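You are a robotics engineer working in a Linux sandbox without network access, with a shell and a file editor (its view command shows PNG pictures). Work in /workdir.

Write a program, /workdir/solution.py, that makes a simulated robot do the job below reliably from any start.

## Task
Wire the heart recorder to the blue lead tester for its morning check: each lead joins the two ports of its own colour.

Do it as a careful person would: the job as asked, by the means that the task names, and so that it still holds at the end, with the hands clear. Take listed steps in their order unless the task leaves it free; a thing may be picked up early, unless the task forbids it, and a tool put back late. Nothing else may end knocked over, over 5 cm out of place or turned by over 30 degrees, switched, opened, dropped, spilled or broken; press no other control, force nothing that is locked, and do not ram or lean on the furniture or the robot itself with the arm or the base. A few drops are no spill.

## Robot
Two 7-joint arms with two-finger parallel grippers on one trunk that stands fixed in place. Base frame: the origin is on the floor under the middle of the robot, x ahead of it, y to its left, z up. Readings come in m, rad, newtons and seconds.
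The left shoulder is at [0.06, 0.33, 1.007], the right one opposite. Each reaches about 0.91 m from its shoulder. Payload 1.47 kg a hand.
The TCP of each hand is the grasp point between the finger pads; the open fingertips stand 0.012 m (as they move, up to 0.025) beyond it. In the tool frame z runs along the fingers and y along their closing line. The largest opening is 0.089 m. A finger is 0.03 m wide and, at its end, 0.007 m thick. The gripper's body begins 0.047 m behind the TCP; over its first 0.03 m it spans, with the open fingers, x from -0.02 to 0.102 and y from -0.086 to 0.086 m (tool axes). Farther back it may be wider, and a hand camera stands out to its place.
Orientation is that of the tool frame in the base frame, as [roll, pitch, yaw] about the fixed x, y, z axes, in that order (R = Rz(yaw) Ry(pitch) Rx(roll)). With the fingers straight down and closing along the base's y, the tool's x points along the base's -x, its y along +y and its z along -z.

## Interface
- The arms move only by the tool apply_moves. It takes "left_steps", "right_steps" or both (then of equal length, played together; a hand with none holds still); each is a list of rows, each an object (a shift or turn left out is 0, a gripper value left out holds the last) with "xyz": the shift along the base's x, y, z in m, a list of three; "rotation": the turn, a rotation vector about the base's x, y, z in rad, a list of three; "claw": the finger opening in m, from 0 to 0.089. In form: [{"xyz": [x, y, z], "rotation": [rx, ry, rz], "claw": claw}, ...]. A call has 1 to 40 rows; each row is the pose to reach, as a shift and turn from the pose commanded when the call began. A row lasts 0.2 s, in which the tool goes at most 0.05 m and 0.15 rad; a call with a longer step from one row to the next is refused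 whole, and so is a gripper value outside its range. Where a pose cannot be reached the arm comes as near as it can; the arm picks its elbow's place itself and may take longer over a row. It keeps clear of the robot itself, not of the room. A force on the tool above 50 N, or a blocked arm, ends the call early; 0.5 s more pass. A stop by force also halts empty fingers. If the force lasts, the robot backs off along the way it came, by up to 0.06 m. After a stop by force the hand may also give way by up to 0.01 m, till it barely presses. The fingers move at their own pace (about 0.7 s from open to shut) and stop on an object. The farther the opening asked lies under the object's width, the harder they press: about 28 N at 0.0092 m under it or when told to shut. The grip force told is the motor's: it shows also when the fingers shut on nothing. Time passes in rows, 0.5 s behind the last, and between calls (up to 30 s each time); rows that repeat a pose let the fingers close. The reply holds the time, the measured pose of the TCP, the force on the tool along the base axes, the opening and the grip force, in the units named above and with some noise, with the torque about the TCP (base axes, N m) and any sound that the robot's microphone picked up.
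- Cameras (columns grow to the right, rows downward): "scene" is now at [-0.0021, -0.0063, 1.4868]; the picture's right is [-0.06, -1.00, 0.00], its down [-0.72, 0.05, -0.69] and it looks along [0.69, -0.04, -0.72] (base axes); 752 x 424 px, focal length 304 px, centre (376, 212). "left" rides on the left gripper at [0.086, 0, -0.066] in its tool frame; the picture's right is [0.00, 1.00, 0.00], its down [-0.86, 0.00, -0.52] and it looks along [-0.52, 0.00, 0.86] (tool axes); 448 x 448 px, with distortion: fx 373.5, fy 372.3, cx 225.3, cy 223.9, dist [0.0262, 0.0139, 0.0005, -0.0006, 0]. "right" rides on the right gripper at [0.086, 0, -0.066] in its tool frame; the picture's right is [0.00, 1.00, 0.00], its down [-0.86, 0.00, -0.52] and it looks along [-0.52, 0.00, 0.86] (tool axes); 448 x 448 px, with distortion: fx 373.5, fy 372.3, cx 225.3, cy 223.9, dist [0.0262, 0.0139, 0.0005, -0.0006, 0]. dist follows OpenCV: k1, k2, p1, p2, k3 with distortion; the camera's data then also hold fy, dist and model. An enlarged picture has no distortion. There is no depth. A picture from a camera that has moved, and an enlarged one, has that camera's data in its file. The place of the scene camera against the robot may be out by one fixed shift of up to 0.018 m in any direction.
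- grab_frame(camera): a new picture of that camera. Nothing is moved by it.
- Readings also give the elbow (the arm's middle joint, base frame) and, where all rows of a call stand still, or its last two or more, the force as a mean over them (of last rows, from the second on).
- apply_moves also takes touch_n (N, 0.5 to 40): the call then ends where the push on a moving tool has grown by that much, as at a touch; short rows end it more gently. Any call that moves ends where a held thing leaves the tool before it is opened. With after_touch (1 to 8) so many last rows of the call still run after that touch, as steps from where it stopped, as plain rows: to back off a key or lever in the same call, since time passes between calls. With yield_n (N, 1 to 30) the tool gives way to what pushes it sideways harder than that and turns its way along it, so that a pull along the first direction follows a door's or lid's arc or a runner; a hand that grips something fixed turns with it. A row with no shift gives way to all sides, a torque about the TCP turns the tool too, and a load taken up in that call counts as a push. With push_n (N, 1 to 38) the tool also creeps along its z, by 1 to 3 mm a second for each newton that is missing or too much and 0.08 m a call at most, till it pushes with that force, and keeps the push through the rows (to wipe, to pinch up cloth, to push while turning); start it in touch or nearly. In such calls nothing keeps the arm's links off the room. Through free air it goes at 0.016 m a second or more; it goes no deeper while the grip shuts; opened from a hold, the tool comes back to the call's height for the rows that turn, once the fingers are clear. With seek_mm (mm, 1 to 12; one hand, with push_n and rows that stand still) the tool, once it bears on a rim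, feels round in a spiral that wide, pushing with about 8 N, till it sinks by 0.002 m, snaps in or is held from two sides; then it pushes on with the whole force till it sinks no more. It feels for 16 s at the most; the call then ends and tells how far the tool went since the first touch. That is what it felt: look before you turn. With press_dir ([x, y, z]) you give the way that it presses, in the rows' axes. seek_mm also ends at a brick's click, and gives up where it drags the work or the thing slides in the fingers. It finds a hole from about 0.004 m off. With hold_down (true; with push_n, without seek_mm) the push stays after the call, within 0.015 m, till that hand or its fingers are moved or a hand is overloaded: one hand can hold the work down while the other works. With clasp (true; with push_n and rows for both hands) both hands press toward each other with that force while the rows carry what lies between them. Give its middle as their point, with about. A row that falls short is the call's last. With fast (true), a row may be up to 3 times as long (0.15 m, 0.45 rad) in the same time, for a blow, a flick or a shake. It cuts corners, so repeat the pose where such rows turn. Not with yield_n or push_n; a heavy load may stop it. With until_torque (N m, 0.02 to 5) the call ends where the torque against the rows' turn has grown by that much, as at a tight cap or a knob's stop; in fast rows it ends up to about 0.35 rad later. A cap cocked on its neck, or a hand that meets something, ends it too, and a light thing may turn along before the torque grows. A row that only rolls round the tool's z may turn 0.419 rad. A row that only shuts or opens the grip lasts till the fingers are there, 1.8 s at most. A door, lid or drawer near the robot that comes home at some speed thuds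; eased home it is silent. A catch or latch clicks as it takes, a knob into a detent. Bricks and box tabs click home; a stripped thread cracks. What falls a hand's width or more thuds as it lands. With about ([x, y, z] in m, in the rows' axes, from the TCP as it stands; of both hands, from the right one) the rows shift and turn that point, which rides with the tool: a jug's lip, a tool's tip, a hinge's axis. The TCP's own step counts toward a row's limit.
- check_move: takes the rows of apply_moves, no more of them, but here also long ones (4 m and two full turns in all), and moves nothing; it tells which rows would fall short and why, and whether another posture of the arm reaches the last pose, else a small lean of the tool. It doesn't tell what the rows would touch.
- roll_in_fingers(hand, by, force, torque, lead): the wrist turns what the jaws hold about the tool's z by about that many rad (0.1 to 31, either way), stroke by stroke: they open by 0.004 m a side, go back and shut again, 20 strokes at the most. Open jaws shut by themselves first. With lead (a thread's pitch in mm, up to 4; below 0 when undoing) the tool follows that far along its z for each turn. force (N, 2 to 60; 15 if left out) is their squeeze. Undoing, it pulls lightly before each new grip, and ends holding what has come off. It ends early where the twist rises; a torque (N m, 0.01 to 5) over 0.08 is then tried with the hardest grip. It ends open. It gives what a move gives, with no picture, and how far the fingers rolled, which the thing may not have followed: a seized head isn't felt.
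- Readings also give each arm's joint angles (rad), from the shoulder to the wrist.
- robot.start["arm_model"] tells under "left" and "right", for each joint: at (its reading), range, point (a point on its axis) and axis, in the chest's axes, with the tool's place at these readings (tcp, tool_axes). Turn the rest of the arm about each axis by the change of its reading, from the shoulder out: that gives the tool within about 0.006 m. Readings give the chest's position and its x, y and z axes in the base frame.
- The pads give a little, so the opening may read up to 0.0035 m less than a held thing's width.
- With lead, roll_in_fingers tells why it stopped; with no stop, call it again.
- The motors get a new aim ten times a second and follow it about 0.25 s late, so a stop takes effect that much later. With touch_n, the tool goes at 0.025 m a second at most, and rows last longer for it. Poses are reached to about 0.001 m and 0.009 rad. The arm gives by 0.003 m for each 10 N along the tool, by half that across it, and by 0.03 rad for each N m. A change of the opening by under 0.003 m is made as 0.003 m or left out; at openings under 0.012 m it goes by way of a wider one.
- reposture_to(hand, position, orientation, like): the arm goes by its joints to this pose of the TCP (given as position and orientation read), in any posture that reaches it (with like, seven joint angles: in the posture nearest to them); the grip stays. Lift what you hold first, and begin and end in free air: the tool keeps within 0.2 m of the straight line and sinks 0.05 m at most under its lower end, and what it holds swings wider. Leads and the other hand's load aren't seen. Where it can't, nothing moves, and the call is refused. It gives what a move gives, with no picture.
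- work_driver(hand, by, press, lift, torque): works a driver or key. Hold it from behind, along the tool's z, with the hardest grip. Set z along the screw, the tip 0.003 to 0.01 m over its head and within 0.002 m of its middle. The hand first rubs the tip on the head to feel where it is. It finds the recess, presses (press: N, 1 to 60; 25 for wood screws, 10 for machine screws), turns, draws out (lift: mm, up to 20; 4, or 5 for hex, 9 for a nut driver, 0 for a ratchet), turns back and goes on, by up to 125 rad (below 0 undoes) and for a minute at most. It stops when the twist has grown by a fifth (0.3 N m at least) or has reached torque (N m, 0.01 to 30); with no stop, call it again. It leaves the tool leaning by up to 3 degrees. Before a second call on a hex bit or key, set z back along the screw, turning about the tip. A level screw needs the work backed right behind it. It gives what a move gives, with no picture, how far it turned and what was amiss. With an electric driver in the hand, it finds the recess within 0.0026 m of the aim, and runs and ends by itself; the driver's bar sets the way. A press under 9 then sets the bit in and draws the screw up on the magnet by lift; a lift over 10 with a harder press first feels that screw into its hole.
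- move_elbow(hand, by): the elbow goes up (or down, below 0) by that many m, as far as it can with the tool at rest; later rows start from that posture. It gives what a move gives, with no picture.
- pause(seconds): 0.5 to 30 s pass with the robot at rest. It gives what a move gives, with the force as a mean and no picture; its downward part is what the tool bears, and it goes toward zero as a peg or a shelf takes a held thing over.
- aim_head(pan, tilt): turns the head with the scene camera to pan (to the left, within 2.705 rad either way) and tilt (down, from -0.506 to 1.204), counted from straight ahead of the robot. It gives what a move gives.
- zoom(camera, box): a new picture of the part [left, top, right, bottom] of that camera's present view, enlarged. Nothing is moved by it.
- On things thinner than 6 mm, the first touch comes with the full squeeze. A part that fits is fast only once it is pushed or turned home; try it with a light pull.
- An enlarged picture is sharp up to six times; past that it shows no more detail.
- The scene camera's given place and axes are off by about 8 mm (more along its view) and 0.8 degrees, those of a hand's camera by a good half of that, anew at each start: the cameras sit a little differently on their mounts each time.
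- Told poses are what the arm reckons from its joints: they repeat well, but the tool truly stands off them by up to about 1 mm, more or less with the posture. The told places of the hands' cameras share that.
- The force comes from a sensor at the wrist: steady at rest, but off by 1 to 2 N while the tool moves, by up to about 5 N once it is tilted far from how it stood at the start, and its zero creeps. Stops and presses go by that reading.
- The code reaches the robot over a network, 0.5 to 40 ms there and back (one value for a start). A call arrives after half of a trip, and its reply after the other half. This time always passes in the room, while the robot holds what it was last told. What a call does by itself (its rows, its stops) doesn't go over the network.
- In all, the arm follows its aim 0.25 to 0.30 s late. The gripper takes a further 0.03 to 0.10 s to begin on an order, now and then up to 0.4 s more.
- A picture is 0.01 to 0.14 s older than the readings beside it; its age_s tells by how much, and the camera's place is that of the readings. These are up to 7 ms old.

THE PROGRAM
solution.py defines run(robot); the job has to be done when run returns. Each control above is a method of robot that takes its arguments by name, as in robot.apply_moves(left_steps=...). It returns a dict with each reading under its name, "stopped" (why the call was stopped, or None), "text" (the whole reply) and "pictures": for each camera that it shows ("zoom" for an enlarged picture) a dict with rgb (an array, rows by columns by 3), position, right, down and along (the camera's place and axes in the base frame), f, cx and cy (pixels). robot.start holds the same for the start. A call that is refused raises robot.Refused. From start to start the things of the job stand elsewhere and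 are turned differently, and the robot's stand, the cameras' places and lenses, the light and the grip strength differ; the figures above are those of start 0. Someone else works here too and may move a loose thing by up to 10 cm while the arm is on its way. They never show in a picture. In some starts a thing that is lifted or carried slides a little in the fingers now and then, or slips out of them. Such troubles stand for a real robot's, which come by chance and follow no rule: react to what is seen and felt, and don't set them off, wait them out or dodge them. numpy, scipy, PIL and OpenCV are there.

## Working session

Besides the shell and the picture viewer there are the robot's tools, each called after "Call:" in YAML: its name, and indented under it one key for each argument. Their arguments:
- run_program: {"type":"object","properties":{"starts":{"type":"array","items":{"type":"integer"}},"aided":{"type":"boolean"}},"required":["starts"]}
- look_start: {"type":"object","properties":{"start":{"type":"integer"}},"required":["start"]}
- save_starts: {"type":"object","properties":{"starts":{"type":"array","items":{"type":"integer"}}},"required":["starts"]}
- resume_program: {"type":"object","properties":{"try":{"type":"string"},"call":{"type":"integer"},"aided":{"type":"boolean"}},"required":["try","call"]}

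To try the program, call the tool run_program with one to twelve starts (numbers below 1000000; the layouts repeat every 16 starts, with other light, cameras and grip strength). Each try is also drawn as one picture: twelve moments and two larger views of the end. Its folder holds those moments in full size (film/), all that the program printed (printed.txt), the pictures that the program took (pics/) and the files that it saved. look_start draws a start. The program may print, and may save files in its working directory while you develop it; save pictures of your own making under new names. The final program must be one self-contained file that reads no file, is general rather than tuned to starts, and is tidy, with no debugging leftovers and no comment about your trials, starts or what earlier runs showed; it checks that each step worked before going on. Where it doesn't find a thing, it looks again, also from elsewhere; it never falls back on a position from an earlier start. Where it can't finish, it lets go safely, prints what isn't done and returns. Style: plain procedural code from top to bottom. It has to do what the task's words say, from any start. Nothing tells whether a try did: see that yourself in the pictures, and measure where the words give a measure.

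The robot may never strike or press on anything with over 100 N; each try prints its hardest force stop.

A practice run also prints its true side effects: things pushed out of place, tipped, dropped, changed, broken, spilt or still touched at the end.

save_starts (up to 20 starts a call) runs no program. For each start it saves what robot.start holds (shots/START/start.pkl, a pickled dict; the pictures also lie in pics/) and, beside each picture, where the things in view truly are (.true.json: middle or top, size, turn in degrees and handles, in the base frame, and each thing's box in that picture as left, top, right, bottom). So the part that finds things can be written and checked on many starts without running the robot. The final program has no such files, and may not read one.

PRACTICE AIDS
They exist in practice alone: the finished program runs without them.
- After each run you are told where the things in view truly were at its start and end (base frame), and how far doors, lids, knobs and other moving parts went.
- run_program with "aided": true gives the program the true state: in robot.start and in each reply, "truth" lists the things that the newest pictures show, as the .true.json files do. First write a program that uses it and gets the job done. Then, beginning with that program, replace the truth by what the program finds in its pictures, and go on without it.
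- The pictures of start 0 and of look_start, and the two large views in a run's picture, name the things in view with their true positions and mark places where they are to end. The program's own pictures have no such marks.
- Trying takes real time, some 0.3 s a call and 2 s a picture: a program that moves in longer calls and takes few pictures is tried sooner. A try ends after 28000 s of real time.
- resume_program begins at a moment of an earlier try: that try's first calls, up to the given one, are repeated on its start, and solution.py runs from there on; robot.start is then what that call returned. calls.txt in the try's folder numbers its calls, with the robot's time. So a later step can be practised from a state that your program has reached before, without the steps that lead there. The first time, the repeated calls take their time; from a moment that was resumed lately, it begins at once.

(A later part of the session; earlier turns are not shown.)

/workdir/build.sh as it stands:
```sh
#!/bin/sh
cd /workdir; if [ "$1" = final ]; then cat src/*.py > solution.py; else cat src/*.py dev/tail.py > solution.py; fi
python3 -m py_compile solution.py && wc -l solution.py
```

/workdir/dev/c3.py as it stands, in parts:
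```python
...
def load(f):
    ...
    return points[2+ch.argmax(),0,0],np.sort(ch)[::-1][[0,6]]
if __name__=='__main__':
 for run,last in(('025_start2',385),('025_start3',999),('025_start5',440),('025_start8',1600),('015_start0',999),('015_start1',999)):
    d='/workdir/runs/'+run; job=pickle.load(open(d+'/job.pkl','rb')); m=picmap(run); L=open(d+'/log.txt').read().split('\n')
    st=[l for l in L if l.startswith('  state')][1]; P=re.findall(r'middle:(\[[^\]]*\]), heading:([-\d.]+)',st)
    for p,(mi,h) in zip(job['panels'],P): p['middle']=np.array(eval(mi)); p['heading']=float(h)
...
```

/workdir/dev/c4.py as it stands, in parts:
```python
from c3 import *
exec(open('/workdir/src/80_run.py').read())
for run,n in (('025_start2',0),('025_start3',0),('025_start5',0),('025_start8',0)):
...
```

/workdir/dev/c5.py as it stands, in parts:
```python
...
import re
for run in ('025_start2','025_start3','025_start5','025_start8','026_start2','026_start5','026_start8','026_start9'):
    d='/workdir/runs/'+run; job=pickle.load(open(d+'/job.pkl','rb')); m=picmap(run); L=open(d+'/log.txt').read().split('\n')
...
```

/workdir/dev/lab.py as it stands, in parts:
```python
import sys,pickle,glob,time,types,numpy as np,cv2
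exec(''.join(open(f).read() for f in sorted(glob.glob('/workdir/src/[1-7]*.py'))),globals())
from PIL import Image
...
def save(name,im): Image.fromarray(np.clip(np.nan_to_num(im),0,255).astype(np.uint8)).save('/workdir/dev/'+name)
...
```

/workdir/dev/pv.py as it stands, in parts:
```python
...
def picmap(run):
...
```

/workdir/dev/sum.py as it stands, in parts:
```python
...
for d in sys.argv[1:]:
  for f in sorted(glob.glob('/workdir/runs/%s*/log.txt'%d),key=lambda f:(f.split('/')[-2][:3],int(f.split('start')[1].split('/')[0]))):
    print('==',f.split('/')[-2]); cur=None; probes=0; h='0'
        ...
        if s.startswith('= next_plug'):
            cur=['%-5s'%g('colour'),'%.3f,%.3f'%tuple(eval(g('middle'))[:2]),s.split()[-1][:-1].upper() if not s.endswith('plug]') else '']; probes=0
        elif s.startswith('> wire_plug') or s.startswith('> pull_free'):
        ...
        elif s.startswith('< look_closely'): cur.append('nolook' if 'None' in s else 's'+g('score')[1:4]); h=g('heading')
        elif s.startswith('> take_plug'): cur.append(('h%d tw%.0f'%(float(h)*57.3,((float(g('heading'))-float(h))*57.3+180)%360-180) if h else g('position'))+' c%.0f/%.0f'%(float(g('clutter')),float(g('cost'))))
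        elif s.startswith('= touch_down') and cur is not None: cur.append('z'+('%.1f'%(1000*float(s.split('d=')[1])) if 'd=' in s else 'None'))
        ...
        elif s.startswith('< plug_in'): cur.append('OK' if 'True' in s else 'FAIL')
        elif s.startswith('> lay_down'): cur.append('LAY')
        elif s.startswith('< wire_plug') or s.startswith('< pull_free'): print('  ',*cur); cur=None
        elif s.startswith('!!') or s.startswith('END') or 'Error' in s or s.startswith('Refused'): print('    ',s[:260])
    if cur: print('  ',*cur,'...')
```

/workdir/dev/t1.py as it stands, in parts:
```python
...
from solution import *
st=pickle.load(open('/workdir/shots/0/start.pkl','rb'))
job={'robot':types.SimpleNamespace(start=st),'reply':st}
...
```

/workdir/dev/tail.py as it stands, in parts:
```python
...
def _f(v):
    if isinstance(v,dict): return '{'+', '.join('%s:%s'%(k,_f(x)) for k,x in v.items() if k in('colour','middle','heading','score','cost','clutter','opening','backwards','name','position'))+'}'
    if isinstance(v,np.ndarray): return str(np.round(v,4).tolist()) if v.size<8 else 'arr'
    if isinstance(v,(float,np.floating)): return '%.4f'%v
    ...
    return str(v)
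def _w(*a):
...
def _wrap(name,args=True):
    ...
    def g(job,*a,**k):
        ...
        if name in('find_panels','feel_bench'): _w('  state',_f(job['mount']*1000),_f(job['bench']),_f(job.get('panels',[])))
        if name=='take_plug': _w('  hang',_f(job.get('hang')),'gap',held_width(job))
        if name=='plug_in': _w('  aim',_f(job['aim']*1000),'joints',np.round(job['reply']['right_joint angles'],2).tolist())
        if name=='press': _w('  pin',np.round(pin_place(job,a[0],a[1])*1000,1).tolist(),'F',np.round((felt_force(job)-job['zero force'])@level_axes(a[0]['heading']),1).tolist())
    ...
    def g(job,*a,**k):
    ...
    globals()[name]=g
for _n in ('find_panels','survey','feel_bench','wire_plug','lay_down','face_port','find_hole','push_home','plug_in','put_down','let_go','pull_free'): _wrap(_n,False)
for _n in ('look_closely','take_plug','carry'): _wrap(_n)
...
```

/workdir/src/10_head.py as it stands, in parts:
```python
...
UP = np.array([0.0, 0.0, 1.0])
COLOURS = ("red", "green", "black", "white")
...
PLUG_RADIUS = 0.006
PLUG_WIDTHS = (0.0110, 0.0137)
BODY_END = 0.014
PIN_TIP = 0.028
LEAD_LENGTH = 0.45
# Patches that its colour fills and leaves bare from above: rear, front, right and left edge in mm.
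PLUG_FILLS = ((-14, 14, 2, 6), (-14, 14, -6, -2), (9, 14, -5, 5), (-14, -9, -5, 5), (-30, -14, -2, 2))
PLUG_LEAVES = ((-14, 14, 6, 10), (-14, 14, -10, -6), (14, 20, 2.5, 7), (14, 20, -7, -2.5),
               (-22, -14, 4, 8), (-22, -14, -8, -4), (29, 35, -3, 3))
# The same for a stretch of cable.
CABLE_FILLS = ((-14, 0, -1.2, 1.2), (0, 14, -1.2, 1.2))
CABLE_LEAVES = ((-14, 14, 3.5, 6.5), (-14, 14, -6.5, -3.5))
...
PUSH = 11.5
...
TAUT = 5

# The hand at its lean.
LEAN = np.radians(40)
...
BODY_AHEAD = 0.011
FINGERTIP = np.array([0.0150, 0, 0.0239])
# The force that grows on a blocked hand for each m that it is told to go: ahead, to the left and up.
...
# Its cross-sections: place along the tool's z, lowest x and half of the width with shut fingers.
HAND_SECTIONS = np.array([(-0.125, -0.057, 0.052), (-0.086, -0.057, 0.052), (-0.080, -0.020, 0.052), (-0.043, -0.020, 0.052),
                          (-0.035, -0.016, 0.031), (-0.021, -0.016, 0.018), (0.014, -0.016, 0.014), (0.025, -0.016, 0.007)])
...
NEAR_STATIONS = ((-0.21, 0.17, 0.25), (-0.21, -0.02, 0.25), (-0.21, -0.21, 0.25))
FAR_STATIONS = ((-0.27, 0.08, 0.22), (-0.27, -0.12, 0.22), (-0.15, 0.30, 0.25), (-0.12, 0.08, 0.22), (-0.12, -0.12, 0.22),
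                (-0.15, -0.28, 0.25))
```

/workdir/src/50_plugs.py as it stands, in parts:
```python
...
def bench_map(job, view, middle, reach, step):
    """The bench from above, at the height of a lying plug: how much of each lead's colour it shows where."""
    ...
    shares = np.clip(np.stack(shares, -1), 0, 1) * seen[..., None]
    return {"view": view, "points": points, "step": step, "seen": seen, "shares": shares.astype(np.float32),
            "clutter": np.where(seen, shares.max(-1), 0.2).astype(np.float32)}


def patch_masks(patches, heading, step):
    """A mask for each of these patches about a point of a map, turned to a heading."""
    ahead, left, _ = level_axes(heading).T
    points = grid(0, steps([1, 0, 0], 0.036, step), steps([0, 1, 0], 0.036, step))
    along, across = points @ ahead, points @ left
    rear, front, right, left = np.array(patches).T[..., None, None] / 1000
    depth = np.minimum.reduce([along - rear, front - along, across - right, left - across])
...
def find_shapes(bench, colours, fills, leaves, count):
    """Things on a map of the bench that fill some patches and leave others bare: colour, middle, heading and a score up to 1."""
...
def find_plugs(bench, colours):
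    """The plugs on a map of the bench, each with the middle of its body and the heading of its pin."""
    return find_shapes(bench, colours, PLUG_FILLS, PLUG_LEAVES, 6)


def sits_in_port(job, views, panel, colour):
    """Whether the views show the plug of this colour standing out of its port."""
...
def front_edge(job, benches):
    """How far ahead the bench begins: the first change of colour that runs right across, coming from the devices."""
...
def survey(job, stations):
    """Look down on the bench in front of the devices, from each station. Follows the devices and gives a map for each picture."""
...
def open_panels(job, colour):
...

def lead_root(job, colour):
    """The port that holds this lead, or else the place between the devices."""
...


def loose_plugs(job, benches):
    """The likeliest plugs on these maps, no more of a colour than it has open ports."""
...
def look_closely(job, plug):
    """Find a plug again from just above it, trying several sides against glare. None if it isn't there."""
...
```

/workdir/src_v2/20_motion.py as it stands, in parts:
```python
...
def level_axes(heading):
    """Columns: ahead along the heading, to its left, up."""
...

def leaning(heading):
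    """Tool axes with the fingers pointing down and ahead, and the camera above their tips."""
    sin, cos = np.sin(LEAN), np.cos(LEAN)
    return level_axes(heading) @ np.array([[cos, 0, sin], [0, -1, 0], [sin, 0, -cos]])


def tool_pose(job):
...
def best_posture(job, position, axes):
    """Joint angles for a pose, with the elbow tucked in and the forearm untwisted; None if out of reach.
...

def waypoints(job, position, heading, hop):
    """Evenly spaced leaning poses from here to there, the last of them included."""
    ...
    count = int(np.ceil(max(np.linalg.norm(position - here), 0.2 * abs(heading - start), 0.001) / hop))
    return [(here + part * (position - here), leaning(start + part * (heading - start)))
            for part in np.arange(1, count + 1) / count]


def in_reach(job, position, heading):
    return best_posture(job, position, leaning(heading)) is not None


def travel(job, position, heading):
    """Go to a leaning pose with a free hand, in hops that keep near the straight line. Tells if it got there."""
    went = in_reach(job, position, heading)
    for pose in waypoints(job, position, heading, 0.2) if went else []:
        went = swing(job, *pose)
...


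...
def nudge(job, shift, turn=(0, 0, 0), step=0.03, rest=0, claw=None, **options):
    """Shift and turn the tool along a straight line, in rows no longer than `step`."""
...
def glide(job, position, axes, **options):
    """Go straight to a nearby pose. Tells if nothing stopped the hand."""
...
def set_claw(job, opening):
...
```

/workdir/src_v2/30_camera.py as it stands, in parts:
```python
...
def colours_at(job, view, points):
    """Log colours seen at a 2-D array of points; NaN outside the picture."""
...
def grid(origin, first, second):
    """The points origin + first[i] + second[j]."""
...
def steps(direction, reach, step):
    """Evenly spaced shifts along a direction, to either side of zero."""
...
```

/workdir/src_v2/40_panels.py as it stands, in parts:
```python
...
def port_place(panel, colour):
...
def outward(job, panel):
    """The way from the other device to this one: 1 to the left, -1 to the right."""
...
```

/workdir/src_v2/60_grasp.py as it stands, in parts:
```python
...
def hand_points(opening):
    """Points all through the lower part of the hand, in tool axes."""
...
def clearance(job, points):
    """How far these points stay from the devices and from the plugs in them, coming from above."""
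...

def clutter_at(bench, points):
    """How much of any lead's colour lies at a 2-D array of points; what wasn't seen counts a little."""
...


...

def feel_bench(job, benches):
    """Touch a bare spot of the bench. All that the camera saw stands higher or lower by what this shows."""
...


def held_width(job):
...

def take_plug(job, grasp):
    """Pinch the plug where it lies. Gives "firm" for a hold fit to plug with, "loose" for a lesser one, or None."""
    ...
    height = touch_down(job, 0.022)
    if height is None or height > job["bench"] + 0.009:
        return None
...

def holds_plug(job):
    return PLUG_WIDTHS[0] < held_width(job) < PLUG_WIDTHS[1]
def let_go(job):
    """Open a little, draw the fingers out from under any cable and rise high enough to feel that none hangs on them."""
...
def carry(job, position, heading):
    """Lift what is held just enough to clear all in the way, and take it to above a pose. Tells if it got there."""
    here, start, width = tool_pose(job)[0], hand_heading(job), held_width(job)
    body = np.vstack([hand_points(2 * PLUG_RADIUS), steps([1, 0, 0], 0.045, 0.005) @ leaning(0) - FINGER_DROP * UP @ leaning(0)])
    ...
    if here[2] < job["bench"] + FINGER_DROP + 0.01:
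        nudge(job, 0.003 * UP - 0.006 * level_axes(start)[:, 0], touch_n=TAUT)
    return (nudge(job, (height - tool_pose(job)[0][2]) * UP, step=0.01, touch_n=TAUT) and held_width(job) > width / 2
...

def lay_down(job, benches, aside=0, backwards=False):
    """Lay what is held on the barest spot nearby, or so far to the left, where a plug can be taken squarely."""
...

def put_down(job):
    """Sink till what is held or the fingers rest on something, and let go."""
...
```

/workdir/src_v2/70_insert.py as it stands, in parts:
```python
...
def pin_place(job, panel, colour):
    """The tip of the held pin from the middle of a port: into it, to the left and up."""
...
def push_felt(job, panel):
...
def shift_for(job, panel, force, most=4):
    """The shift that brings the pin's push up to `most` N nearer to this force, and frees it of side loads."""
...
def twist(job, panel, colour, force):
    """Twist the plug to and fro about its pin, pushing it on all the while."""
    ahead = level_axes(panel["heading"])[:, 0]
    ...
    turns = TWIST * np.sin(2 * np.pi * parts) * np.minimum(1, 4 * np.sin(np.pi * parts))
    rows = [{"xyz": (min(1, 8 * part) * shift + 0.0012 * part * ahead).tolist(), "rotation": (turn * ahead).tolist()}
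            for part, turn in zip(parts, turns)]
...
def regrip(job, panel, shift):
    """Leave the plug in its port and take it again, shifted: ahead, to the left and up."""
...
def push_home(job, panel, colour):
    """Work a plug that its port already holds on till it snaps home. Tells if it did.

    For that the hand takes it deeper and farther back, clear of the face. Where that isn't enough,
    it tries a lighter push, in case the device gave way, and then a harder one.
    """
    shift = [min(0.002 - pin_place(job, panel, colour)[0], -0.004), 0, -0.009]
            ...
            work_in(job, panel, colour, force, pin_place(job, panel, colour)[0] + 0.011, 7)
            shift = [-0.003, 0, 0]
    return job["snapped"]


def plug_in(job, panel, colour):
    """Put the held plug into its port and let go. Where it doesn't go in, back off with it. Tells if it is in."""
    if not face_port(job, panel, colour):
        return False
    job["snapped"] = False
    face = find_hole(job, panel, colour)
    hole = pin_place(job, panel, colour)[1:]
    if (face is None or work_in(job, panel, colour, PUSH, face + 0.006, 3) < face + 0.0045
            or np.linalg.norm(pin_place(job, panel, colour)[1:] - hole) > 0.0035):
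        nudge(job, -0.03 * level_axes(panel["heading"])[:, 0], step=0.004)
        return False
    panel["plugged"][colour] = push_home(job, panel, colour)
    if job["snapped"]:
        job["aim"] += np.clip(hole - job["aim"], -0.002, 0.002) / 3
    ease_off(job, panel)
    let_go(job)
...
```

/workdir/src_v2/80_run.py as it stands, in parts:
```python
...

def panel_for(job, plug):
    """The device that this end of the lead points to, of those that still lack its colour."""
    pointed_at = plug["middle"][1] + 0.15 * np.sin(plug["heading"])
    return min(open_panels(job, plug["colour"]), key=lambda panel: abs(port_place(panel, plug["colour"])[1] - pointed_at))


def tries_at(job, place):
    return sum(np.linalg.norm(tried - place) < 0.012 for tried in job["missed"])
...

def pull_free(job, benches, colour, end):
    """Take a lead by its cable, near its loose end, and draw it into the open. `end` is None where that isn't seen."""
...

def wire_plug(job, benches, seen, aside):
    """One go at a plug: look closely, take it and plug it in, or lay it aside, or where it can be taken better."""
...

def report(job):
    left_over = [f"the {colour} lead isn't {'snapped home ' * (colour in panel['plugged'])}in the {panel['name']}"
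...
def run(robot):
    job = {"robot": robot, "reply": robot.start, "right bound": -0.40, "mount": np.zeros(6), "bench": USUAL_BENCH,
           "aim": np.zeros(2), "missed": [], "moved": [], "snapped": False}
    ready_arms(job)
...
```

```bash
cd /workdir; python3 - <<'E'
def sub(path,old,new):
    s=open(path).read(); assert s.count(old)==1,(path,old,s.count(old)); open(path,'w').write(s.replace(old,new))
def between(path,start,end,new):
    s=open(path).read(); i=s.index(start); j=s.index(end,i) if end else len(s); open(path,'w').write(s[:i]+new+s[j:])

# head
sub('src/10_head.py','''PLUG_WIDTHS = (0.0110, 0.0137)
BODY_END = 0.014
''','''PLUG_WIDTHS = (0.0110, 0.0137)
''')
sub('src/10_head.py','''LEAD_LENGTH = 0.45
''','')
sub('src/10_head.py','''# The same for a stretch of cable.
''','''
# The cable: a lead's longest span, the span that leaves it slack, and the patches for a stretch of it.
CABLE_RADIUS = 0.002
LEAD_LENGTH = 0.45
SLACK_SPAN = 0.33
''')
between('src/10_head.py','# The hand at its lean.','FINGERTIP =','''# The hand. It leans farther back only to reach a cable close to a device.
LEAN = np.radians(40)
LOW_LEAN = np.radians(60)
WIDE_OPEN = 0.089
EMPTY_GAP = 0.001
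WRIST_BACK = 0.28
SAFE_HEIGHT = 0.13
# Turns of the hand against what it takes: those that hold a plug squarely, and all of them.
SQUARE_TWISTS = np.radians(np.arange(-24, 25, 8))
TWISTS = np.radians(np.arange(-40, 41, 8))
# The fingers' lowest corner in tool axes, how far that is below the TCP, and how far a held plug's middle is ahead of each.
FINGER_CORNER = np.array([-0.015, 0, 0.0249])
FINGER_DROP = 0.0287
PINCH_BACK = 0.0066
BODY_AHEAD = 0.011
''')
sub('src/10_head.py','''(-0.125, -0.057, 0.052), (-0.086, -0.057, 0.052), (-0.080, -0.020, 0.052), (-0.043, -0.020, 0.052),''','''(-0.125, -0.057, 0.053), (-0.086, -0.057, 0.053), (-0.080, -0.020, 0.053), (-0.043, -0.020, 0.053),''')

# motion
sub('src/20_motion.py','''def leaning(heading):''','''def leaning(heading, lean=LEAN):''')
sub('src/20_motion.py','np.sin(LEAN), np.cos(LEAN)','np.sin(lean), np.cos(lean)')
sub('src/20_motion.py','def waypoints(job, position, heading, hop):','def waypoints(job, position, heading, hop, lean=LEAN):')
sub('src/20_motion.py','leaning(start + part * (heading - start)))','leaning(start + part * (heading - start), lean))')
sub('src/20_motion.py','''def in_reach(job, position, heading):
    return best_posture(job, position, leaning(heading)) is not None


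def travel(job, position, heading):''','''def in_reach(job, position, heading, lean=LEAN):
    return best_posture(job, position, leaning(heading, lean)) is not None


def travel(job, position, heading, lean=LEAN):''')
sub('src/20_motion.py','''    went = in_reach(job, position, heading)
    for pose in waypoints(job, position, heading, 0.2) if went else []:''','''    went = in_reach(job, position, heading, lean)
    for pose in waypoints(job, position, heading, 0.2, lean) if went else []:''')

# plugs
sub('src/50_plugs.py','''    return {"view": view, "points": points, "step": step, "seen": seen, "shares": shares.astype(np.float32),
            "clutter": np.where(seen, shares.max(-1), 0.2).astype(np.float32)}
''','''    return {"view": view, "points": points, "step": step, "seen": seen, "shares": shares.astype(np.float32),
            "clutter": np.where(seen[..., None], shares, 0.2).astype(np.float32)}


def clutter_at(bench, points, own=None):
    """How much of any lead's colour but its own lies at a 2-D array of points; what wasn't seen counts a little."""
    cells = ((points - bench["points"][0, 0])[..., 1::-1] / bench["step"]).astype(np.float32)
    shares = cv2.remap(bench["clutter"], cells, None, cv2.INTER_LINEAR, borderValue=(0.2,) * len(COLOURS))
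    return shares[..., [colour != own for colour in COLOURS]].max(-1)
''')
sub('src/50_plugs.py','''    return find_shapes(bench, colours, PLUG_FILLS, PLUG_LEAVES, 6)
''','''    return [dict(plug, radius=PLUG_RADIUS) for plug in find_shapes(bench, colours, PLUG_FILLS, PLUG_LEAVES, 6)]


def find_stretches(job, benches, colour):
    """The clear, straight stretches of a lead's cable on these maps, placed as they lie, lower than a plug."""
    stretches = []
    for bench in benches:
        for stretch in find_shapes(bench, [colour], CABLE_FILLS, CABLE_LEAVES, 20):
            sight = stretch["middle"] - bench["view"]["position"]
            middle = stretch["middle"] + sight * (CABLE_RADIUS - PLUG_RADIUS) / sight[2]
            if stretch["score"] > 0.55 and middle[0] > job["edge"] + 0.008:
                stretches.append(dict(stretch, middle=middle, radius=CABLE_RADIUS))
    return stretches
''')
sub('src/50_plugs.py','''def lead_root(job, colour):''','''def panel_for(job, plug):
    """The device that this end of the lead points to, of those that still lack its colour."""
    pointed_at = plug["middle"][1] + 0.15 * np.sin(plug["heading"])
    return min(open_panels(job, plug["colour"]), key=lambda panel: abs(port_place(panel, plug["colour"])[1] - pointed_at))


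def lead_root(job, colour):''')

# grasp
between('src/60_grasp.py','def clutter_at(','def feel_bench(','''def tries_at(job, place, reach=0.012):
    """How often the hand has already come to this place, or to each of these."""
    return sum(np.linalg.norm((place - tried)[..., :2], axis=-1) < reach for tried in job["tried"])


def plan_grasp(job, thing, twist, lean=LEAN):
    """A grasp of a plug or of a stretch of cable, with the hand turned by `twist` against it.

    The cost grows with all that is in the way; from 100 on, the hand doesn't fit.
    """
    heading = (thing["heading"] + twist + np.pi) % (2 * np.pi) - np.pi
    axis, beside, _ = level_axes(thing["heading"]).T
    ahead, left, _ = level_axes(heading).T
    radius, backwards = thing["radius"], np.cos(twist) < 0
    square = radius == PLUG_RADIUS and np.cos(twist) > 0.9
    pinch = np.r_[thing["middle"][:2], job["bench"]] - square * PINCH_BACK * axis
    position = pinch - leaning(heading, lean) @ FINGER_CORNER
    opening = 2 * (radius / abs(np.cos(twist)) + 2 * radius * abs(np.tan(twist)) + 0.0035)
    room = clearance(job, position + hand_points(opening) @ leaning(heading, lean).T)
    ground = grid(pinch, steps(ahead, 0.007, 0.001), steps(left, opening / 2 + 0.008, 0.001))
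    under_fingers = np.abs((ground - pinch) @ beside) > radius + 0.002
    clutter = np.maximum(clutter_at(thing["bench"], ground, thing["colour"])[under_fingers] - 0.3, 0).sum() / 8
    cost = (min(clutter, 8 + clutter / 4) + 5 * abs(np.sin(twist)) + 6 * (not square) + 14 * backwards + 2 * (lean != LEAN)
            + 15 * min(tries_at(job, pinch), 3) + 300 * max(0, 0.012 - room) + 100 * (room < 0.003))
    return {"position": position, "heading": heading, "lean": lean, "opening": opening, "pinch": pinch, "radius": radius,
            "backwards": backwards, "square": square, "clutter": clutter, "cost": cost}


def plug_grasps(job, plug, twists):
    return [plan_grasp(job, plug, twist) for twist in twists]


def cable_grasps(job, stretches, end):
    """Grasps on these stretches of a cable; the nearer to its end, the cheaper."""
    grasps = []
    for stretch in stretches:
        toward = end - stretch["middle"]
        span = np.linalg.norm(toward)
        stretch = dict(stretch, heading=stretch["heading"] + np.pi * (toward @ level_axes(stretch["heading"])[:, 0] < 0))
        for twists, lean in ((TWISTS, LEAN), (TWISTS + np.pi, LEAN), (TWISTS, LOW_LEAN)) if span < 0.18 else ():
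            for grasp in (plan_grasp(job, stretch, twist, lean) for twist in twists):
                grasps.append(dict(grasp, cost=grasp["cost"] + 150 * span + 4000 * stretch["bench"]["step"]))
    return grasps


def best_grasp(job, grasps):
    """The cheapest of these grasps that fits and is within the arm's reach, or None."""
    for grasp in sorted(grasps, key=lambda grasp: grasp["cost"])[:60]:
        if grasp["cost"] < 100 and all(in_reach(job, grasp["position"] + rise * UP, grasp["heading"], grasp["lean"]) for rise in (0.09, 0)):
            return grasp
    return None


def finger_reach(opening):
    """How far the fingers reach along the tool's z, less than when they hold a plug: they draw back as they open."""
    return -0.013 * (opening ** 2 - (2 * PLUG_RADIUS) ** 2) / WIDE_OPEN ** 2


def touch_down(job, depth):
    """Sink slowly till the fingers touch. Gives the height of their tips, or None if nothing was felt."""
    if nudge(job, -depth * UP, step=0.0015, touch_n=2.5):
        return None
    position, tool = tool_pose(job)
    return position[2] + tool[2] @ (FINGER_CORNER + [0, 0, finger_reach(held_width(job))])


''')
between('src/60_grasp.py','def take_plug(','def holds_plug(','''def take_hold(job, grasp):
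    """Pinch a plug or a cable where it lies. Gives "firm" for a hold fit to plug with, "loose" for a lesser one, or None."""
    axes = leaning(grasp["heading"], grasp["lean"])
    if not travel(job, grasp["position"] + 0.09 * UP, grasp["heading"], grasp["lean"]):
        return None
    set_claw(job, grasp["opening"])
    if not glide(job, grasp["position"] + 0.018 * UP, axes, touch_n=4):
        return None
    glide(job, grasp["position"] + 0.016 * UP, axes, rest=1)
    height = touch_down(job, 0.022)
    if height is None or height > job["bench"] + 1.5 * grasp["radius"]:
        return None
    on_bench = height < job["bench"] + 0.002
    nudge(job, (finger_reach(grasp["opening"]) * axes[2, 2] + 0.0008) * UP)
    set_claw(job, 0)
    job["hang"] = tool_pose(job)[0][2] - height - PLUG_RADIUS
    if on_bench and grasp["radius"] == PLUG_RADIUS and held_width(job) > PLUG_WIDTHS[1]:
        on_bench = False
        set_claw(job, grasp["opening"])
        nudge(job, 0.0035 * UP)
        set_claw(job, 0)
    if held_width(job) < max(EMPTY_GAP, 2 * grasp["radius"] - 0.006):
        return None
    return "firm" if on_bench and grasp["square"] and holds_plug(job) else "loose"


''')
sub('src/60_grasp.py','''    """Lift what is held just enough to clear all in the way, and take it to above a pose. Tells if it got there."""
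''','''    """Draw what is held out from under any cable, lift it clear of all in the way and take it to above a pose. Tells if it got there."""
''')
sub('src/60_grasp.py','0.003 * UP - 0.006 * level_axes(start)[:, 0]','0.002 * UP - 0.016 * level_axes(start)[:, 0]')
between('src/60_grasp.py','def lay_down(','def put_down(','''def spot_costs(job, benches, plug, spots, heading):
    """How bad each spot is for this plug to lie on: among cables, with its own cable over another plug, or tried before."""
    axis, beside, _ = level_axes(heading).T
    ground = spots[:, None] + grid(-PINCH_BACK * axis, steps(axis, 0.02, 0.002), steps(beside, 0.02, 0.002)).reshape(-1, 3)
    costs = 30 * np.min([clutter_at(bench, ground, plug["colour"]).mean(1) for bench in benches], axis=0)
    trail = spots[:, None] + steps(axis, 0.07, 0.01) - 0.04 * axis
    for other in job["plugs"]:
        if other["colour"] != plug["colour"]:
            costs += 3 * np.clip(2 - np.linalg.norm(trail - other["middle"], axis=-1).min(1) / 0.015, 0, 1)
    return costs + 2 * tries_at(job, spots - PINCH_BACK * axis, 0.02)


def lay_down(job, benches, plug, grasp):
    """Lay the held end of a lead where its plug can be taken squarely: on a bare spot, a little outward of its port."""
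    panel = panel_for(job, plug)
    side, (ahead, left, _) = outward(job, panel), level_axes(panel["heading"]).T
    origin = np.r_[panel["middle"][:2], job["bench"] + PLUG_RADIUS]
    goal = max(side * (plug["middle"] - origin) @ left + 0.02, side * (port_place(panel, plug["colour"]) - origin) @ left + 0.045)
    spots = grid(origin - 0.11 * ahead + 0.03 * side * left, steps(ahead, 0.045, 0.0075), steps(left, 0.11, 0.01)).reshape(-1, 3)
    strain = np.maximum(np.linalg.norm(spots - lead_root(job, plug["colour"]), axis=1) - SLACK_SPAN, 0)
    detours = 15 * np.abs(side * (spots - origin) @ left - goal) + 5 * np.abs((spots - plug["middle"]) @ ahead) + 80 * strain
    span = min(np.linalg.norm((plug["middle"] - grasp["pinch"])[:2]), 0.09)
    choices = []
    for heading in panel["heading"] + side * np.radians([40, 65, 90]):
        hand = heading - side * np.pi * grasp["backwards"]
        costs = spot_costs(job, benches, plug, spots, heading) + detours + 0.5 * abs(hand - grasp["heading"])
        for cost, spot, pinch in zip(costs, spots, spots - span * level_axes(heading)[:, 0]):
            if spot[0] > job["edge"] + 0.035 and pinch[0] > job["edge"] + 0.02:
                choices.append((cost, spot, heading, np.r_[pinch[:2], job["bench"]] - leaning(hand) @ FINGER_CORNER, hand))
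    for _, spot, heading, position, hand in sorted(choices, key=lambda choice: choice[0])[:150]:
        later = np.r_[spot[:2], job["bench"] + FINGER_DROP] - BODY_AHEAD * level_axes(heading)[:, 0]
        points = [place + hand_points(0.02) @ leaning(way).T for place, way in ((position, hand), (later, heading))]
        if clearance(job, np.vstack(points)) > 0.015 and in_reach(job, position, hand) and in_reach(job, later, heading):
            carry(job, position, hand)
            break
    put_down(job)


''')

# insert
sub('src/70_insert.py','''    """Twist the plug to and fro about its pin, pushing it on all the while."""''','''    """Twist the plug to and fro about its pin, pushing it on all the while, or pulling with a force below zero."""''')
sub('src/70_insert.py','0.0012 * part * ahead','0.0012 * part * np.sign(force) * ahead')
sub('src/70_insert.py','''    For that the hand takes it deeper and farther back, clear of the face. Where that isn't enough,
    it tries a lighter push, in case the device gave way, and then a harder one.
    """''','''    For that the hand takes it deeper and farther back, clear of the face. Where that isn't enough,
    it tries a lighter push, in case the device gave way, and then a harder one. A last twist seats it fully.
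    """''')
sub('src/70_insert.py','''            shift = [-0.003, 0, 0]
    return job["snapped"]
''','''            shift = [-0.003, 0, 0]
    if job["snapped"] and holds_plug(job):
        twist(job, panel, colour, PUSH - 2)
    return job["snapped"]


def draw_out(job, panel, colour):
    """Draw a plug that won't go home out again, no harder than it was pushed. Tells if it came out."""
    regrip(job, panel, [0, 0, 0])
    free = pin_place(job, panel, colour)[0] - 0.02
    for _ in range(24):
        if pin_place(job, panel, colour)[0] < free or not holds_plug(job):
            break
        if push_felt(job, panel) > 1.5 - PUSH:
            nudge(job, shift_for(job, panel, -PUSH), rest=2)
        else:
            twist(job, panel, colour, -PUSH)
    return holds_plug(job) and pin_place(job, panel, colour)[0] < free
''')
sub('src/70_insert.py','''    """Put the held plug into its port and let go. Where it doesn't go in, back off with it. Tells if it is in."""''','''    """Put the held plug into its port and let go. Where it doesn't go home, back off with it at first. Tells if it is in."""''')
sub('src/70_insert.py','''    panel["plugged"][colour] = push_home(job, panel, colour)
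    if job["snapped"]:
        job["aim"] += np.clip(hole - job["aim"], -0.002, 0.002) / 3
''','''    if push_home(job, panel, colour):
        job["aim"] += np.clip(hole - job["aim"], -0.002, 0.002) / 3
    elif tries_at(job, port_place(panel, colour)) < 2 and draw_out(job, panel, colour):
        nudge(job, -0.02 * level_axes(panel["heading"])[:, 0], touch_n=TAUT)
        return False
    panel["plugged"][colour] = job["snapped"]
''')

# run
between('src/80_run.py','def panel_for(','def report(','''def end_name(job, plug):
    return plug["colour"], panel_for(job, plug)["name"]


def hindrance(job, plug, other):
    """How much harder the other plug is to take once this one is in its port, with its cable hanging inward from there."""
    panel = panel_for(job, plug)
    if other["colour"] == plug["colour"] or panel_for(job, other) is not panel:
        return 0
    before = min(grasp["cost"] for grasp in plug_grasps(job, other, SQUARE_TWISTS))
    panel["plugged"][plug["colour"]] = True
    after = min(grasp["cost"] for grasp in plug_grasps(job, other, SQUARE_TWISTS))
    del panel["plugged"][plug["colour"]]
    beyond = outward(job, panel) * (other["middle"] - port_place(panel, plug["colour"]))[1]
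    return min(after - before, 20) + 10 * np.clip((0.06 - beyond) / 0.04, 0, 1)


def next_plug(job):
    """The plug to see to next, and whether it is only to be laid somewhere better.

    One device is wired before the other, since moving one end of a lead shifts its loose end, and inner ports before
    outer ones. Those plugs go first that can't be taken squarely where they lie, might fall off the bench, hinder the
    others least, lie clear of cables and gave no trouble before.
    """
    choices = []
    for plug in job["plugs"]:
        panel, grasp = panel_for(job, plug), best_grasp(job, plug_grasps(job, plug, SQUARE_TWISTS))
        port, side = port_place(panel, plug["colour"]), outward(job, panel)
        cost = 3 * job["goes"].count(end_name(job, plug)) + 6 * tries_at(job, plug["middle"]) + 15 * tries_at(job, port)
        cost += 40 * max(0, 0.45 - plug["score"]) - 40 * (panel is job["device"]) - 20 * plug["middle"][0]
        cost += 40 * side * (port - panel["middle"])[1] - 15 * np.clip((job["edge"] + 0.04 - plug["middle"][0]) / 0.02, 0, 1)
        if grasp is None:
            choices.append((cost - 15, plug, False))
            continue
        harms = [hindrance(job, plug, other) for other in job["plugs"]]
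        cost += min(grasp["clutter"], 10) / 2 + sum(harms)
        other = job["plugs"][np.argmax(harms)]
        if max(harms) > 6 and side * (port_place(panel, other["colour"]) - port)[1] > 0 and job["goes"].count(end_name(job, other)) < 3:
            choices.append((cost, other, True))
        else:
            choices.append((cost + sum(harms), plug, False))
    return min(choices, key=lambda choice: choice[0])[1:]


def handle(job, benches, plug, grasps, aside):
    """Take an end of a lead by the best of these grasps. Plug it in if the hold is firm, or else lay it somewhere better."""
    grasp = best_grasp(job, grasps)
    job["tried"].append(plug["middle"] if grasp is None else grasp["pinch"])
    if grasp is None:
        return
    panel, hold = panel_for(job, plug), take_hold(job, grasp)
    if hold is None:
        let_go(job)
    elif hold == "loose" or aside:
        lay_down(job, benches, plug, grasp)
    elif not plug_in(job, panel, plug["colour"]):
        job["tried"].append(port_place(panel, plug["colour"]))
        lay_down(job, benches, plug, grasp)


def see_to_plug(job, benches, seen, aside):
    """One go at a plug: look at it closely and take it by its body, or else by its cable."""
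    job["device"] = panel_for(job, seen)
    job["goes"].append(end_name(job, seen))
    plug = look_closely(job, seen)
    if plug is not None:
        grasps = plug_grasps(job, plug, np.r_[TWISTS, TWISTS + np.pi])
        grasps += cable_grasps(job, find_stretches(job, [plug["bench"]] + benches, plug["colour"]), plug["middle"])
        handle(job, benches, plug, grasps, aside)
    elif tries_at(job, seen["middle"]) % 2:
        handle(job, benches, seen, cable_grasps(job, find_stretches(job, benches, seen["colour"]), seen["middle"]), aside)
    if plug is None:
        job["tried"].append(seen["middle"])


def draw_into_view(job, benches, colour):
    """Take a lead whose plug doesn't show by the farthest stretch of its cable, and draw that into the open."""
    stretches, root = find_stretches(job, benches, colour), lead_root(job, colour)
    if stretches:
        end = max(stretches, key=lambda stretch: np.linalg.norm(stretch["middle"] - root))
        heading = np.arctan2(*(end["middle"] - root)[1::-1])
        beyond = end["middle"] + 0.05 * level_axes(heading)[:, 0]
        handle(job, benches, dict(end, middle=beyond, heading=heading), cable_grasps(job, stretches, beyond), True)


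def wire_leads(job):
    """Look, see to one plug and look again, till every port shows its plug."""
    for turn in range(40):
        benches = survey(job, NEAR_STATIONS)
        views = [bench["view"] for bench in benches]
        for panel in job["panels"] if len(views) == len(NEAR_STATIONS) else []:
            panel["plugged"] = {colour: home for colour, home in panel["plugged"].items() if sits_in_port(job, views, panel, colour)}
        colours = [colour for colour in COLOURS if open_panels(job, colour)]
        if not colours:
            return
        job["plugs"] = loose_plugs(job, benches)
        if len(job["plugs"]) < sum(len(open_panels(job, colour)) for colour in colours):
            benches += survey(job, FAR_STATIONS)
            job["plugs"] = loose_plugs(job, benches)
        if job["plugs"]:
            see_to_plug(job, benches, *next_plug(job))
        else:
            draw_into_view(job, benches, colours[turn % len(colours)])


''')
sub('src/80_run.py','''"aim": np.zeros(2), "missed": [], "moved": [], "snapped": False}''','''"aim": np.zeros(2), "tried": [], "goes": [], "device": None, "snapped": False}''')
E
sed -n 1,200p src/10_head.py | sed -n 24,75p; grep -n "put_down" -A8 src/60_grasp.py | tail -12
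```

```text
PORT_HEIGHT = 0.042
PORT_PITCH = 0.042
DISC_RADIUS = 0.013

# A plug, measured along its axis from the middle of its body.
PLUG_RADIUS = 0.006
PLUG_WIDTHS = (0.0110, 0.0137)
PIN_TIP = 0.028
# Patches that its colour fills and leaves bare from above: rear, front, right and left edge in mm.
PLUG_FILLS = ((-14, 14, 2, 6), (-14, 14, -6, -2), (9, 14, -5, 5), (-14, -9, -5, 5), (-30, -14, -2, 2))
PLUG_LEAVES = ((-14, 14, 6, 10), (-14, 14, -10, -6), (14, 20, 2.5, 7), (14, 20, -7, -2.5),
               (-22, -14, 4, 8), (-22, -14, -8, -4), (29, 35, -3, 3))

# The cable: a lead's longest span, the span that leaves it slack, and the patches for a stretch of it.
CABLE_RADIUS = 0.002
LEAD_LENGTH = 0.45
SLACK_SPAN = 0.33
CABLE_FILLS = ((-14, 0, -1.2, 1.2), (0, 14, -1.2, 1.2))
CABLE_LEAVES = ((-14, 14, 3.5, 6.5), (-14, 14, -6.5, -3.5))

# A push that doesn't shove the tester along, and the twist under which a tight pin still goes in with it.
PUSH = 11.5
TWIST = np.radians(18)
# A pull on a lead that shows it is tight, well under what would drag a device.
TAUT = 5

# The hand. It leans farther back only to reach a cable close to a device.
LEAN = np.radians(40)
LOW_LEAN = np.radians(60)
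WIDE_OPEN = 0.089
EMPTY_GAP = 0.001
WRIST_BACK = 0.28
SAFE_HEIGHT = 0.13
# Turns of the hand against what it takes: those that hold a plug squarely, and all of them.
SQUARE_TWISTS = np.radians(np.arange(-24, 25, 8))
TWISTS = np.radians(np.arange(-40, 41, 8))
# The fingers' lowest corner in tool axes, how far that is below the TCP, and how far a held plug's middle is ahead of each.
FINGER_CORNER = np.array([-0.015, 0, 0.0249])
FINGER_DROP = 0.0287
PINCH_BACK = 0.0066
BODY_AHEAD = 0.011
FINGERTIP = np.array([0.0150, 0, 0.0239])
# The force that grows on a blocked hand for each m that it is told to go: ahead, to the left and up.
STIFFNESS = np.array([[2400, 400, -800], [200, 1100, -100], [-700, -200, 1400]])
# Its cross-sections: place along the tool's z, lowest x and half of the width with shut fingers.
HAND_SECTIONS = np.array([(-0.125, -0.057, 0.053), (-0.086, -0.057, 0.053), (-0.080, -0.020, 0.053), (-0.043, -0.020, 0.053),
                          (-0.035, -0.016, 0.031), (-0.021, -0.016, 0.018), (0.014, -0.016, 0.014), (0.025, -0.016, 0.007)])


# Where the hand looks down from, counted from the bench between the two rows of ports.
NEAR_STATIONS = ((-0.21, 0.17, 0.25), (-0.21, -0.02, 0.25), (-0.21, -0.21, 0.25))
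FAR_STATIONS = ((-0.27, 0.08, 0.22), (-0.27, -0.12, 0.22), (-0.15, 0.30, 0.25), (-0.12, 0.08, 0.22), (-0.12, -0.12, 0.22),
210:    put_down(job)
211-
212-
213:def put_down(job):
214-    """Sink till what is held or the fingers rest on something, and let go."""
215-    if held_width(job) > EMPTY_GAP:
216-        if nudge(job, (job["bench"] + FINGER_DROP + 0.015 - tool_pose(job)[0][2]) * UP, step=0.004, touch_n=4):
217-            touch_down(job, 0.016)
218-        nudge(job, 0.001 * UP)
219-    let_go(job)
```

```bash
cd /workdir; python3 - <<'E'
def sub(path,old,new):
    s=open(path).read(); assert s.count(old)==1,(path,old,s.count(old)); open(path,'w').write(s.replace(old,new))
sub('src/60_grasp.py','job["bench"] + 1.5 * grasp["radius"]','job["bench"] + 0.009')
sub('src/80_run.py','''    job["tried"].append(plug["middle"] if grasp is None else grasp["pinch"])
    if grasp is None:
        return
    panel, hold = panel_for(job, plug), take_hold(job, grasp)
    if hold is None:
        let_go(job)
    elif hold == "loose" or aside:
        lay_down(job, benches, plug, grasp)
    elif not plug_in(job, panel, plug["colour"]):
        job["tried"].append(port_place(panel, plug["colour"]))
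        lay_down(job, benches, plug, grasp)
''','''    if grasp is None:
        job["tried"].append(plug["middle"])
        return
    panel, hold = panel_for(job, plug), take_hold(job, grasp)
    if hold == "firm" and not aside:
        if plug_in(job, panel, plug["colour"]):
            return
        job["tried"].append(port_place(panel, plug["colour"]))
    job["tried"].append(grasp["pinch"])
    if hold is None:
        let_go(job)
    else:
        lay_down(job, benches, plug, grasp)
''')
sub('src/60_grasp.py','"""How often the hand has already come to this place, or to each of these."""','"""How often a go at this place, or at each of these, has come to nothing."""')
s=open('dev/tail.py').read()
s=s.replace("'wire_plug','lay_down'","'see_to_plug','draw_into_view','draw_out','lay_down'").replace(",'pull_free'","").replace("'take_plug'","'take_hold'").replace("'backwards','name'","'backwards','lean','radius','pinch','name'")
s=s.replace("        if name=='plug_in':","        if name=='take_hold': _w('  joints',np.round(job['reply']['right_joint angles'],2).tolist())\n        if name=='plug_in':")
open('dev/tail.py','w').write(s)
s=open('dev/sum.py').read()
s=s.replace("s.split()[-1][:-1].upper() if not s.endswith('plug]') else ''","'ASIDE' if s.endswith('True]') else ''").replace('wire_plug','see_to_plug').replace('pull_free','draw_into_view').replace('take_plug','take_hold')
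s=s.replace("""cur.append(('h%d tw%.0f'%(float(h)*57.3,((float(g('heading'))-float(h))*57.3+180)%360-180) if h else g('position'))+' c%.0f/%.0f'%(float(g('clutter')),float(g('cost'))))""",
"""cur.append(('h%d tw%.0f'%(float(h)*57.3,((float(g('heading'))-float(h))*57.3+180)%360-180) if h and h!='?' else '')+(' CABLE%s(%.3f,%.3f)'%('-LOW'*(float(g('lean'))>0.8),*eval(g('pinch'))[:2]) if float(g('radius'))<0.003 else '')+' c%.0f/%.0f'%(float(g('clutter')),float(g('cost'))))""")
s=s.replace("        elif s.startswith('> lay_down'): cur.append('LAY')","        elif s.startswith('> lay_down'): cur.append('LAY')\n        elif s.startswith('< draw_out'): cur.append('OUT'+s.split()[2])\n        elif s.startswith('> carry') and cur and cur[-1]=='LAY': cur.append('(%.3f,%.3f h%d)'%(*eval(s[8:s.index(']')+1])[:2],57.3*float(s[s.index(']')+1:].split()[0])))")
open('dev/sum.py','w').write(s)
E
./build.sh; cd dev; sed -i 's/\[1-7\]\*.py/[1-8]*.py/' lab.py; cat > c6.py <<'E'
from lab import *
from c3 import load
from pv import picmap
import re,types
START=pickle.load(open('/workdir/shots/0/start.pkl','rb'))
def mock(run,k0=8):
    d='/workdir/runs/'+run; job=pickle.load(open(d+'/job.pkl','rb')); m=picmap(run); L=open(d+'/log.txt').read().split('\n')
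    st=[l for l in L if l.startswith('  state')][1]; P=re.findall(r'middle:(\[[^\]]*\]), heading:([-\d.]+)',st)
    for p,(mi,h) in zip(job['panels'],P): p['middle']=np.array(eval(mi)); p['heading']=float(h); p['plugged']={}
    V=[load(m[k]) for k in sorted(m)[k0:k0+3]]
    job.update(robot=types.SimpleNamespace(start=START),reply=START,tried=[],goes=[],device=None)
    B=[bench_map(job, v, v["position"] + [0.08, 0, 0], (0.16, 0.24), 0.0015) for v in V]
    job['edge']=front_edge(job,B); job['plugs']=loose_plugs(job,B); return job,B
def carry(job,p,h): print('      lay',p[:2].round(3),round(np.degrees(h)))
def put_down(job): pass
import lab
if __name__=='__main__':
  lay_down.__globals__.update(carry=carry,put_down=put_down)
  for run in ('025_start3','026_start2','026_start5','026_start8','026_start9'):
    job,B=mock(run); t=time.time(); p,a=next_plug(job); print(run,'next',p['colour'],p['middle'][:2].round(3),a,'%.1fs'%(time.time()-t))
    for plug in job['plugs']:
        t=time.time(); gs=plug_grasps(job, plug, np.r_[TWISTS, TWISTS + np.pi])+cable_grasps(job, find_stretches(job,B, plug["colour"]), plug["middle"]); g=best_grasp(job,gs)
        if g is None: print('  ',plug['colour'],plug['middle'][:2].round(3),'NONE'); continue
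        if g['square'] and g['cost']<6: continue
        print('  ',plug['colour'],plug['middle'][:2].round(3),round(np.degrees(plug['heading'])),'->','cable' if g['radius']<0.003 else 'plug','sq'*int(g['square']),'lean%.0f h%.0f span%.0f open%.0f c%.1f/%.1f'%(np.degrees(g['lean']),np.degrees(g['heading']),1000*np.linalg.norm((g['pinch']-plug['middle'])[:2]),1000*g['opening'],g['clutter'],g['cost']),'%.1fs'%(time.time()-t))
        lay_down(job,B,plug,g)
E
python3 c6.py
```

```text
1233 solution.py
025_start3 next black [ 0.657 -0.27 ] False 0.4s
   red [ 0.629 -0.267] -89 -> plug sq lean40 h-89 span7 open19 c12.4/11.1 1.0s
      lay [ 0.622 -0.326] -92
   red [0.625 0.12 ] 91 -> plug sq lean40 h67 span7 open31 c13.2/13.3 1.0s
      lay [0.551 0.132] 62
   black [0.657 0.116] 90 -> cable  lean40 h45 span113 open13 c0.2/31.7 1.0s
      lay [0.519 0.103] 37
   black [ 0.657 -0.27 ] -89 -> plug  lean40 h-49 span0 open43 c2.2/12.3 1.0s
      lay [ 0.588 -0.333] -42
026_start2 next green [ 0.67  -0.193] False 0.4s
   green [ 0.67  -0.193] 91 -> cable  lean40 h80 span41 open15 c0.3/22.2 1.1s
      lay [ 0.586 -0.139] 92
026_start5 next red [ 0.73  -0.388] False 0.5s
   black [ 0.636 -0.272] -88 -> plug sq lean40 h-64 span7 open31 c5.5/10.2 1.1s
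      lay [ 0.604 -0.287] -96
   red [ 0.73  -0.388] -71 -> cable  lean60 h-8 span56 open17 c5.9/32.5 1.0s
      lay [ 0.605 -0.277] -96
026_start8 next black [ 0.699 -0.542] False 0.4s
   black [ 0.709 -0.155] 89 -> cable  lean60 h64 span26 open17 c0.0/20.6 1.2s
      lay [ 0.649 -0.175] 70
   black [ 0.699 -0.542] -91 -> cable  lean40 h-52 span35 open15 c0.0/20.3 1.0s
      lay [ 0.64  -0.533] -44
026_start9 next black [ 0.699 -0.486] False 0.3s
   red [ 0.69  -0.562] -100 -> cable  lean60 h-51 span128 open17 c2.7/38.9 1.0s
      lay [ 0.591 -0.465] -90
   black [ 0.701 -0.099] 90 -> cable  lean60 h57 span24 open19 c0.0/20.9 1.0s
      lay [ 0.662 -0.1  ] 68
   red [ 0.688 -0.192] 108 -> cable  lean40 h55 span28 open19 c1.7/21.2 1.0s
      lay [ 0.625 -0.197] 43
   black [ 0.699 -0.486] -89 -> cable  lean60 h-49 span2 open19 c8.8/26.9 1.1s
      lay [ 0.653 -0.505] -40
```

```bash
cd /workdir/dev; cat > c7.py <<'E'
from c6 import *
def show(b,job,marks=()):
    im=np.clip(np.exp(np.nan_to_num(colours_at(job,b['view'],b['points'])))-6,0,255)
    s=b['shares']; ov=np.full(im.shape,110.)
    for k,c in enumerate(((255,0,0),(0,255,0),(0,0,0),(255,255,255))): ov=ov*(1-s[...,k:k+1])+s[...,k:k+1]*np.array(c)
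    ov[~b['seen']]=(60,60,120)
    ov=np.ascontiguousarray(ov.astype(np.uint8))
    for m in marks:
        i,j=((m['middle']-b['points'][0,0])[:2]/b['step']).round().astype(int); cv2.circle(ov,(int(j),int(i)),1,(255,255,0),-1)
    return np.vstack([im[::-1,::-1],ov[::-1,::-1]])
if __name__=='__main__':
    T=[]
    for run in sys.argv[1:]:
        job,B=mock(run)
        T.append(np.hstack([show(b,job,find_stretches(job,[b],'black'))[np.r_[30:180,245:395]] for b in B]))
    save('a.png',cv2.resize(np.vstack(T).astype(np.uint8),None,fx=1.8,fy=1.8))
E
python3 c7.py 025_start3 026_start9
```

```text
(no output)
```

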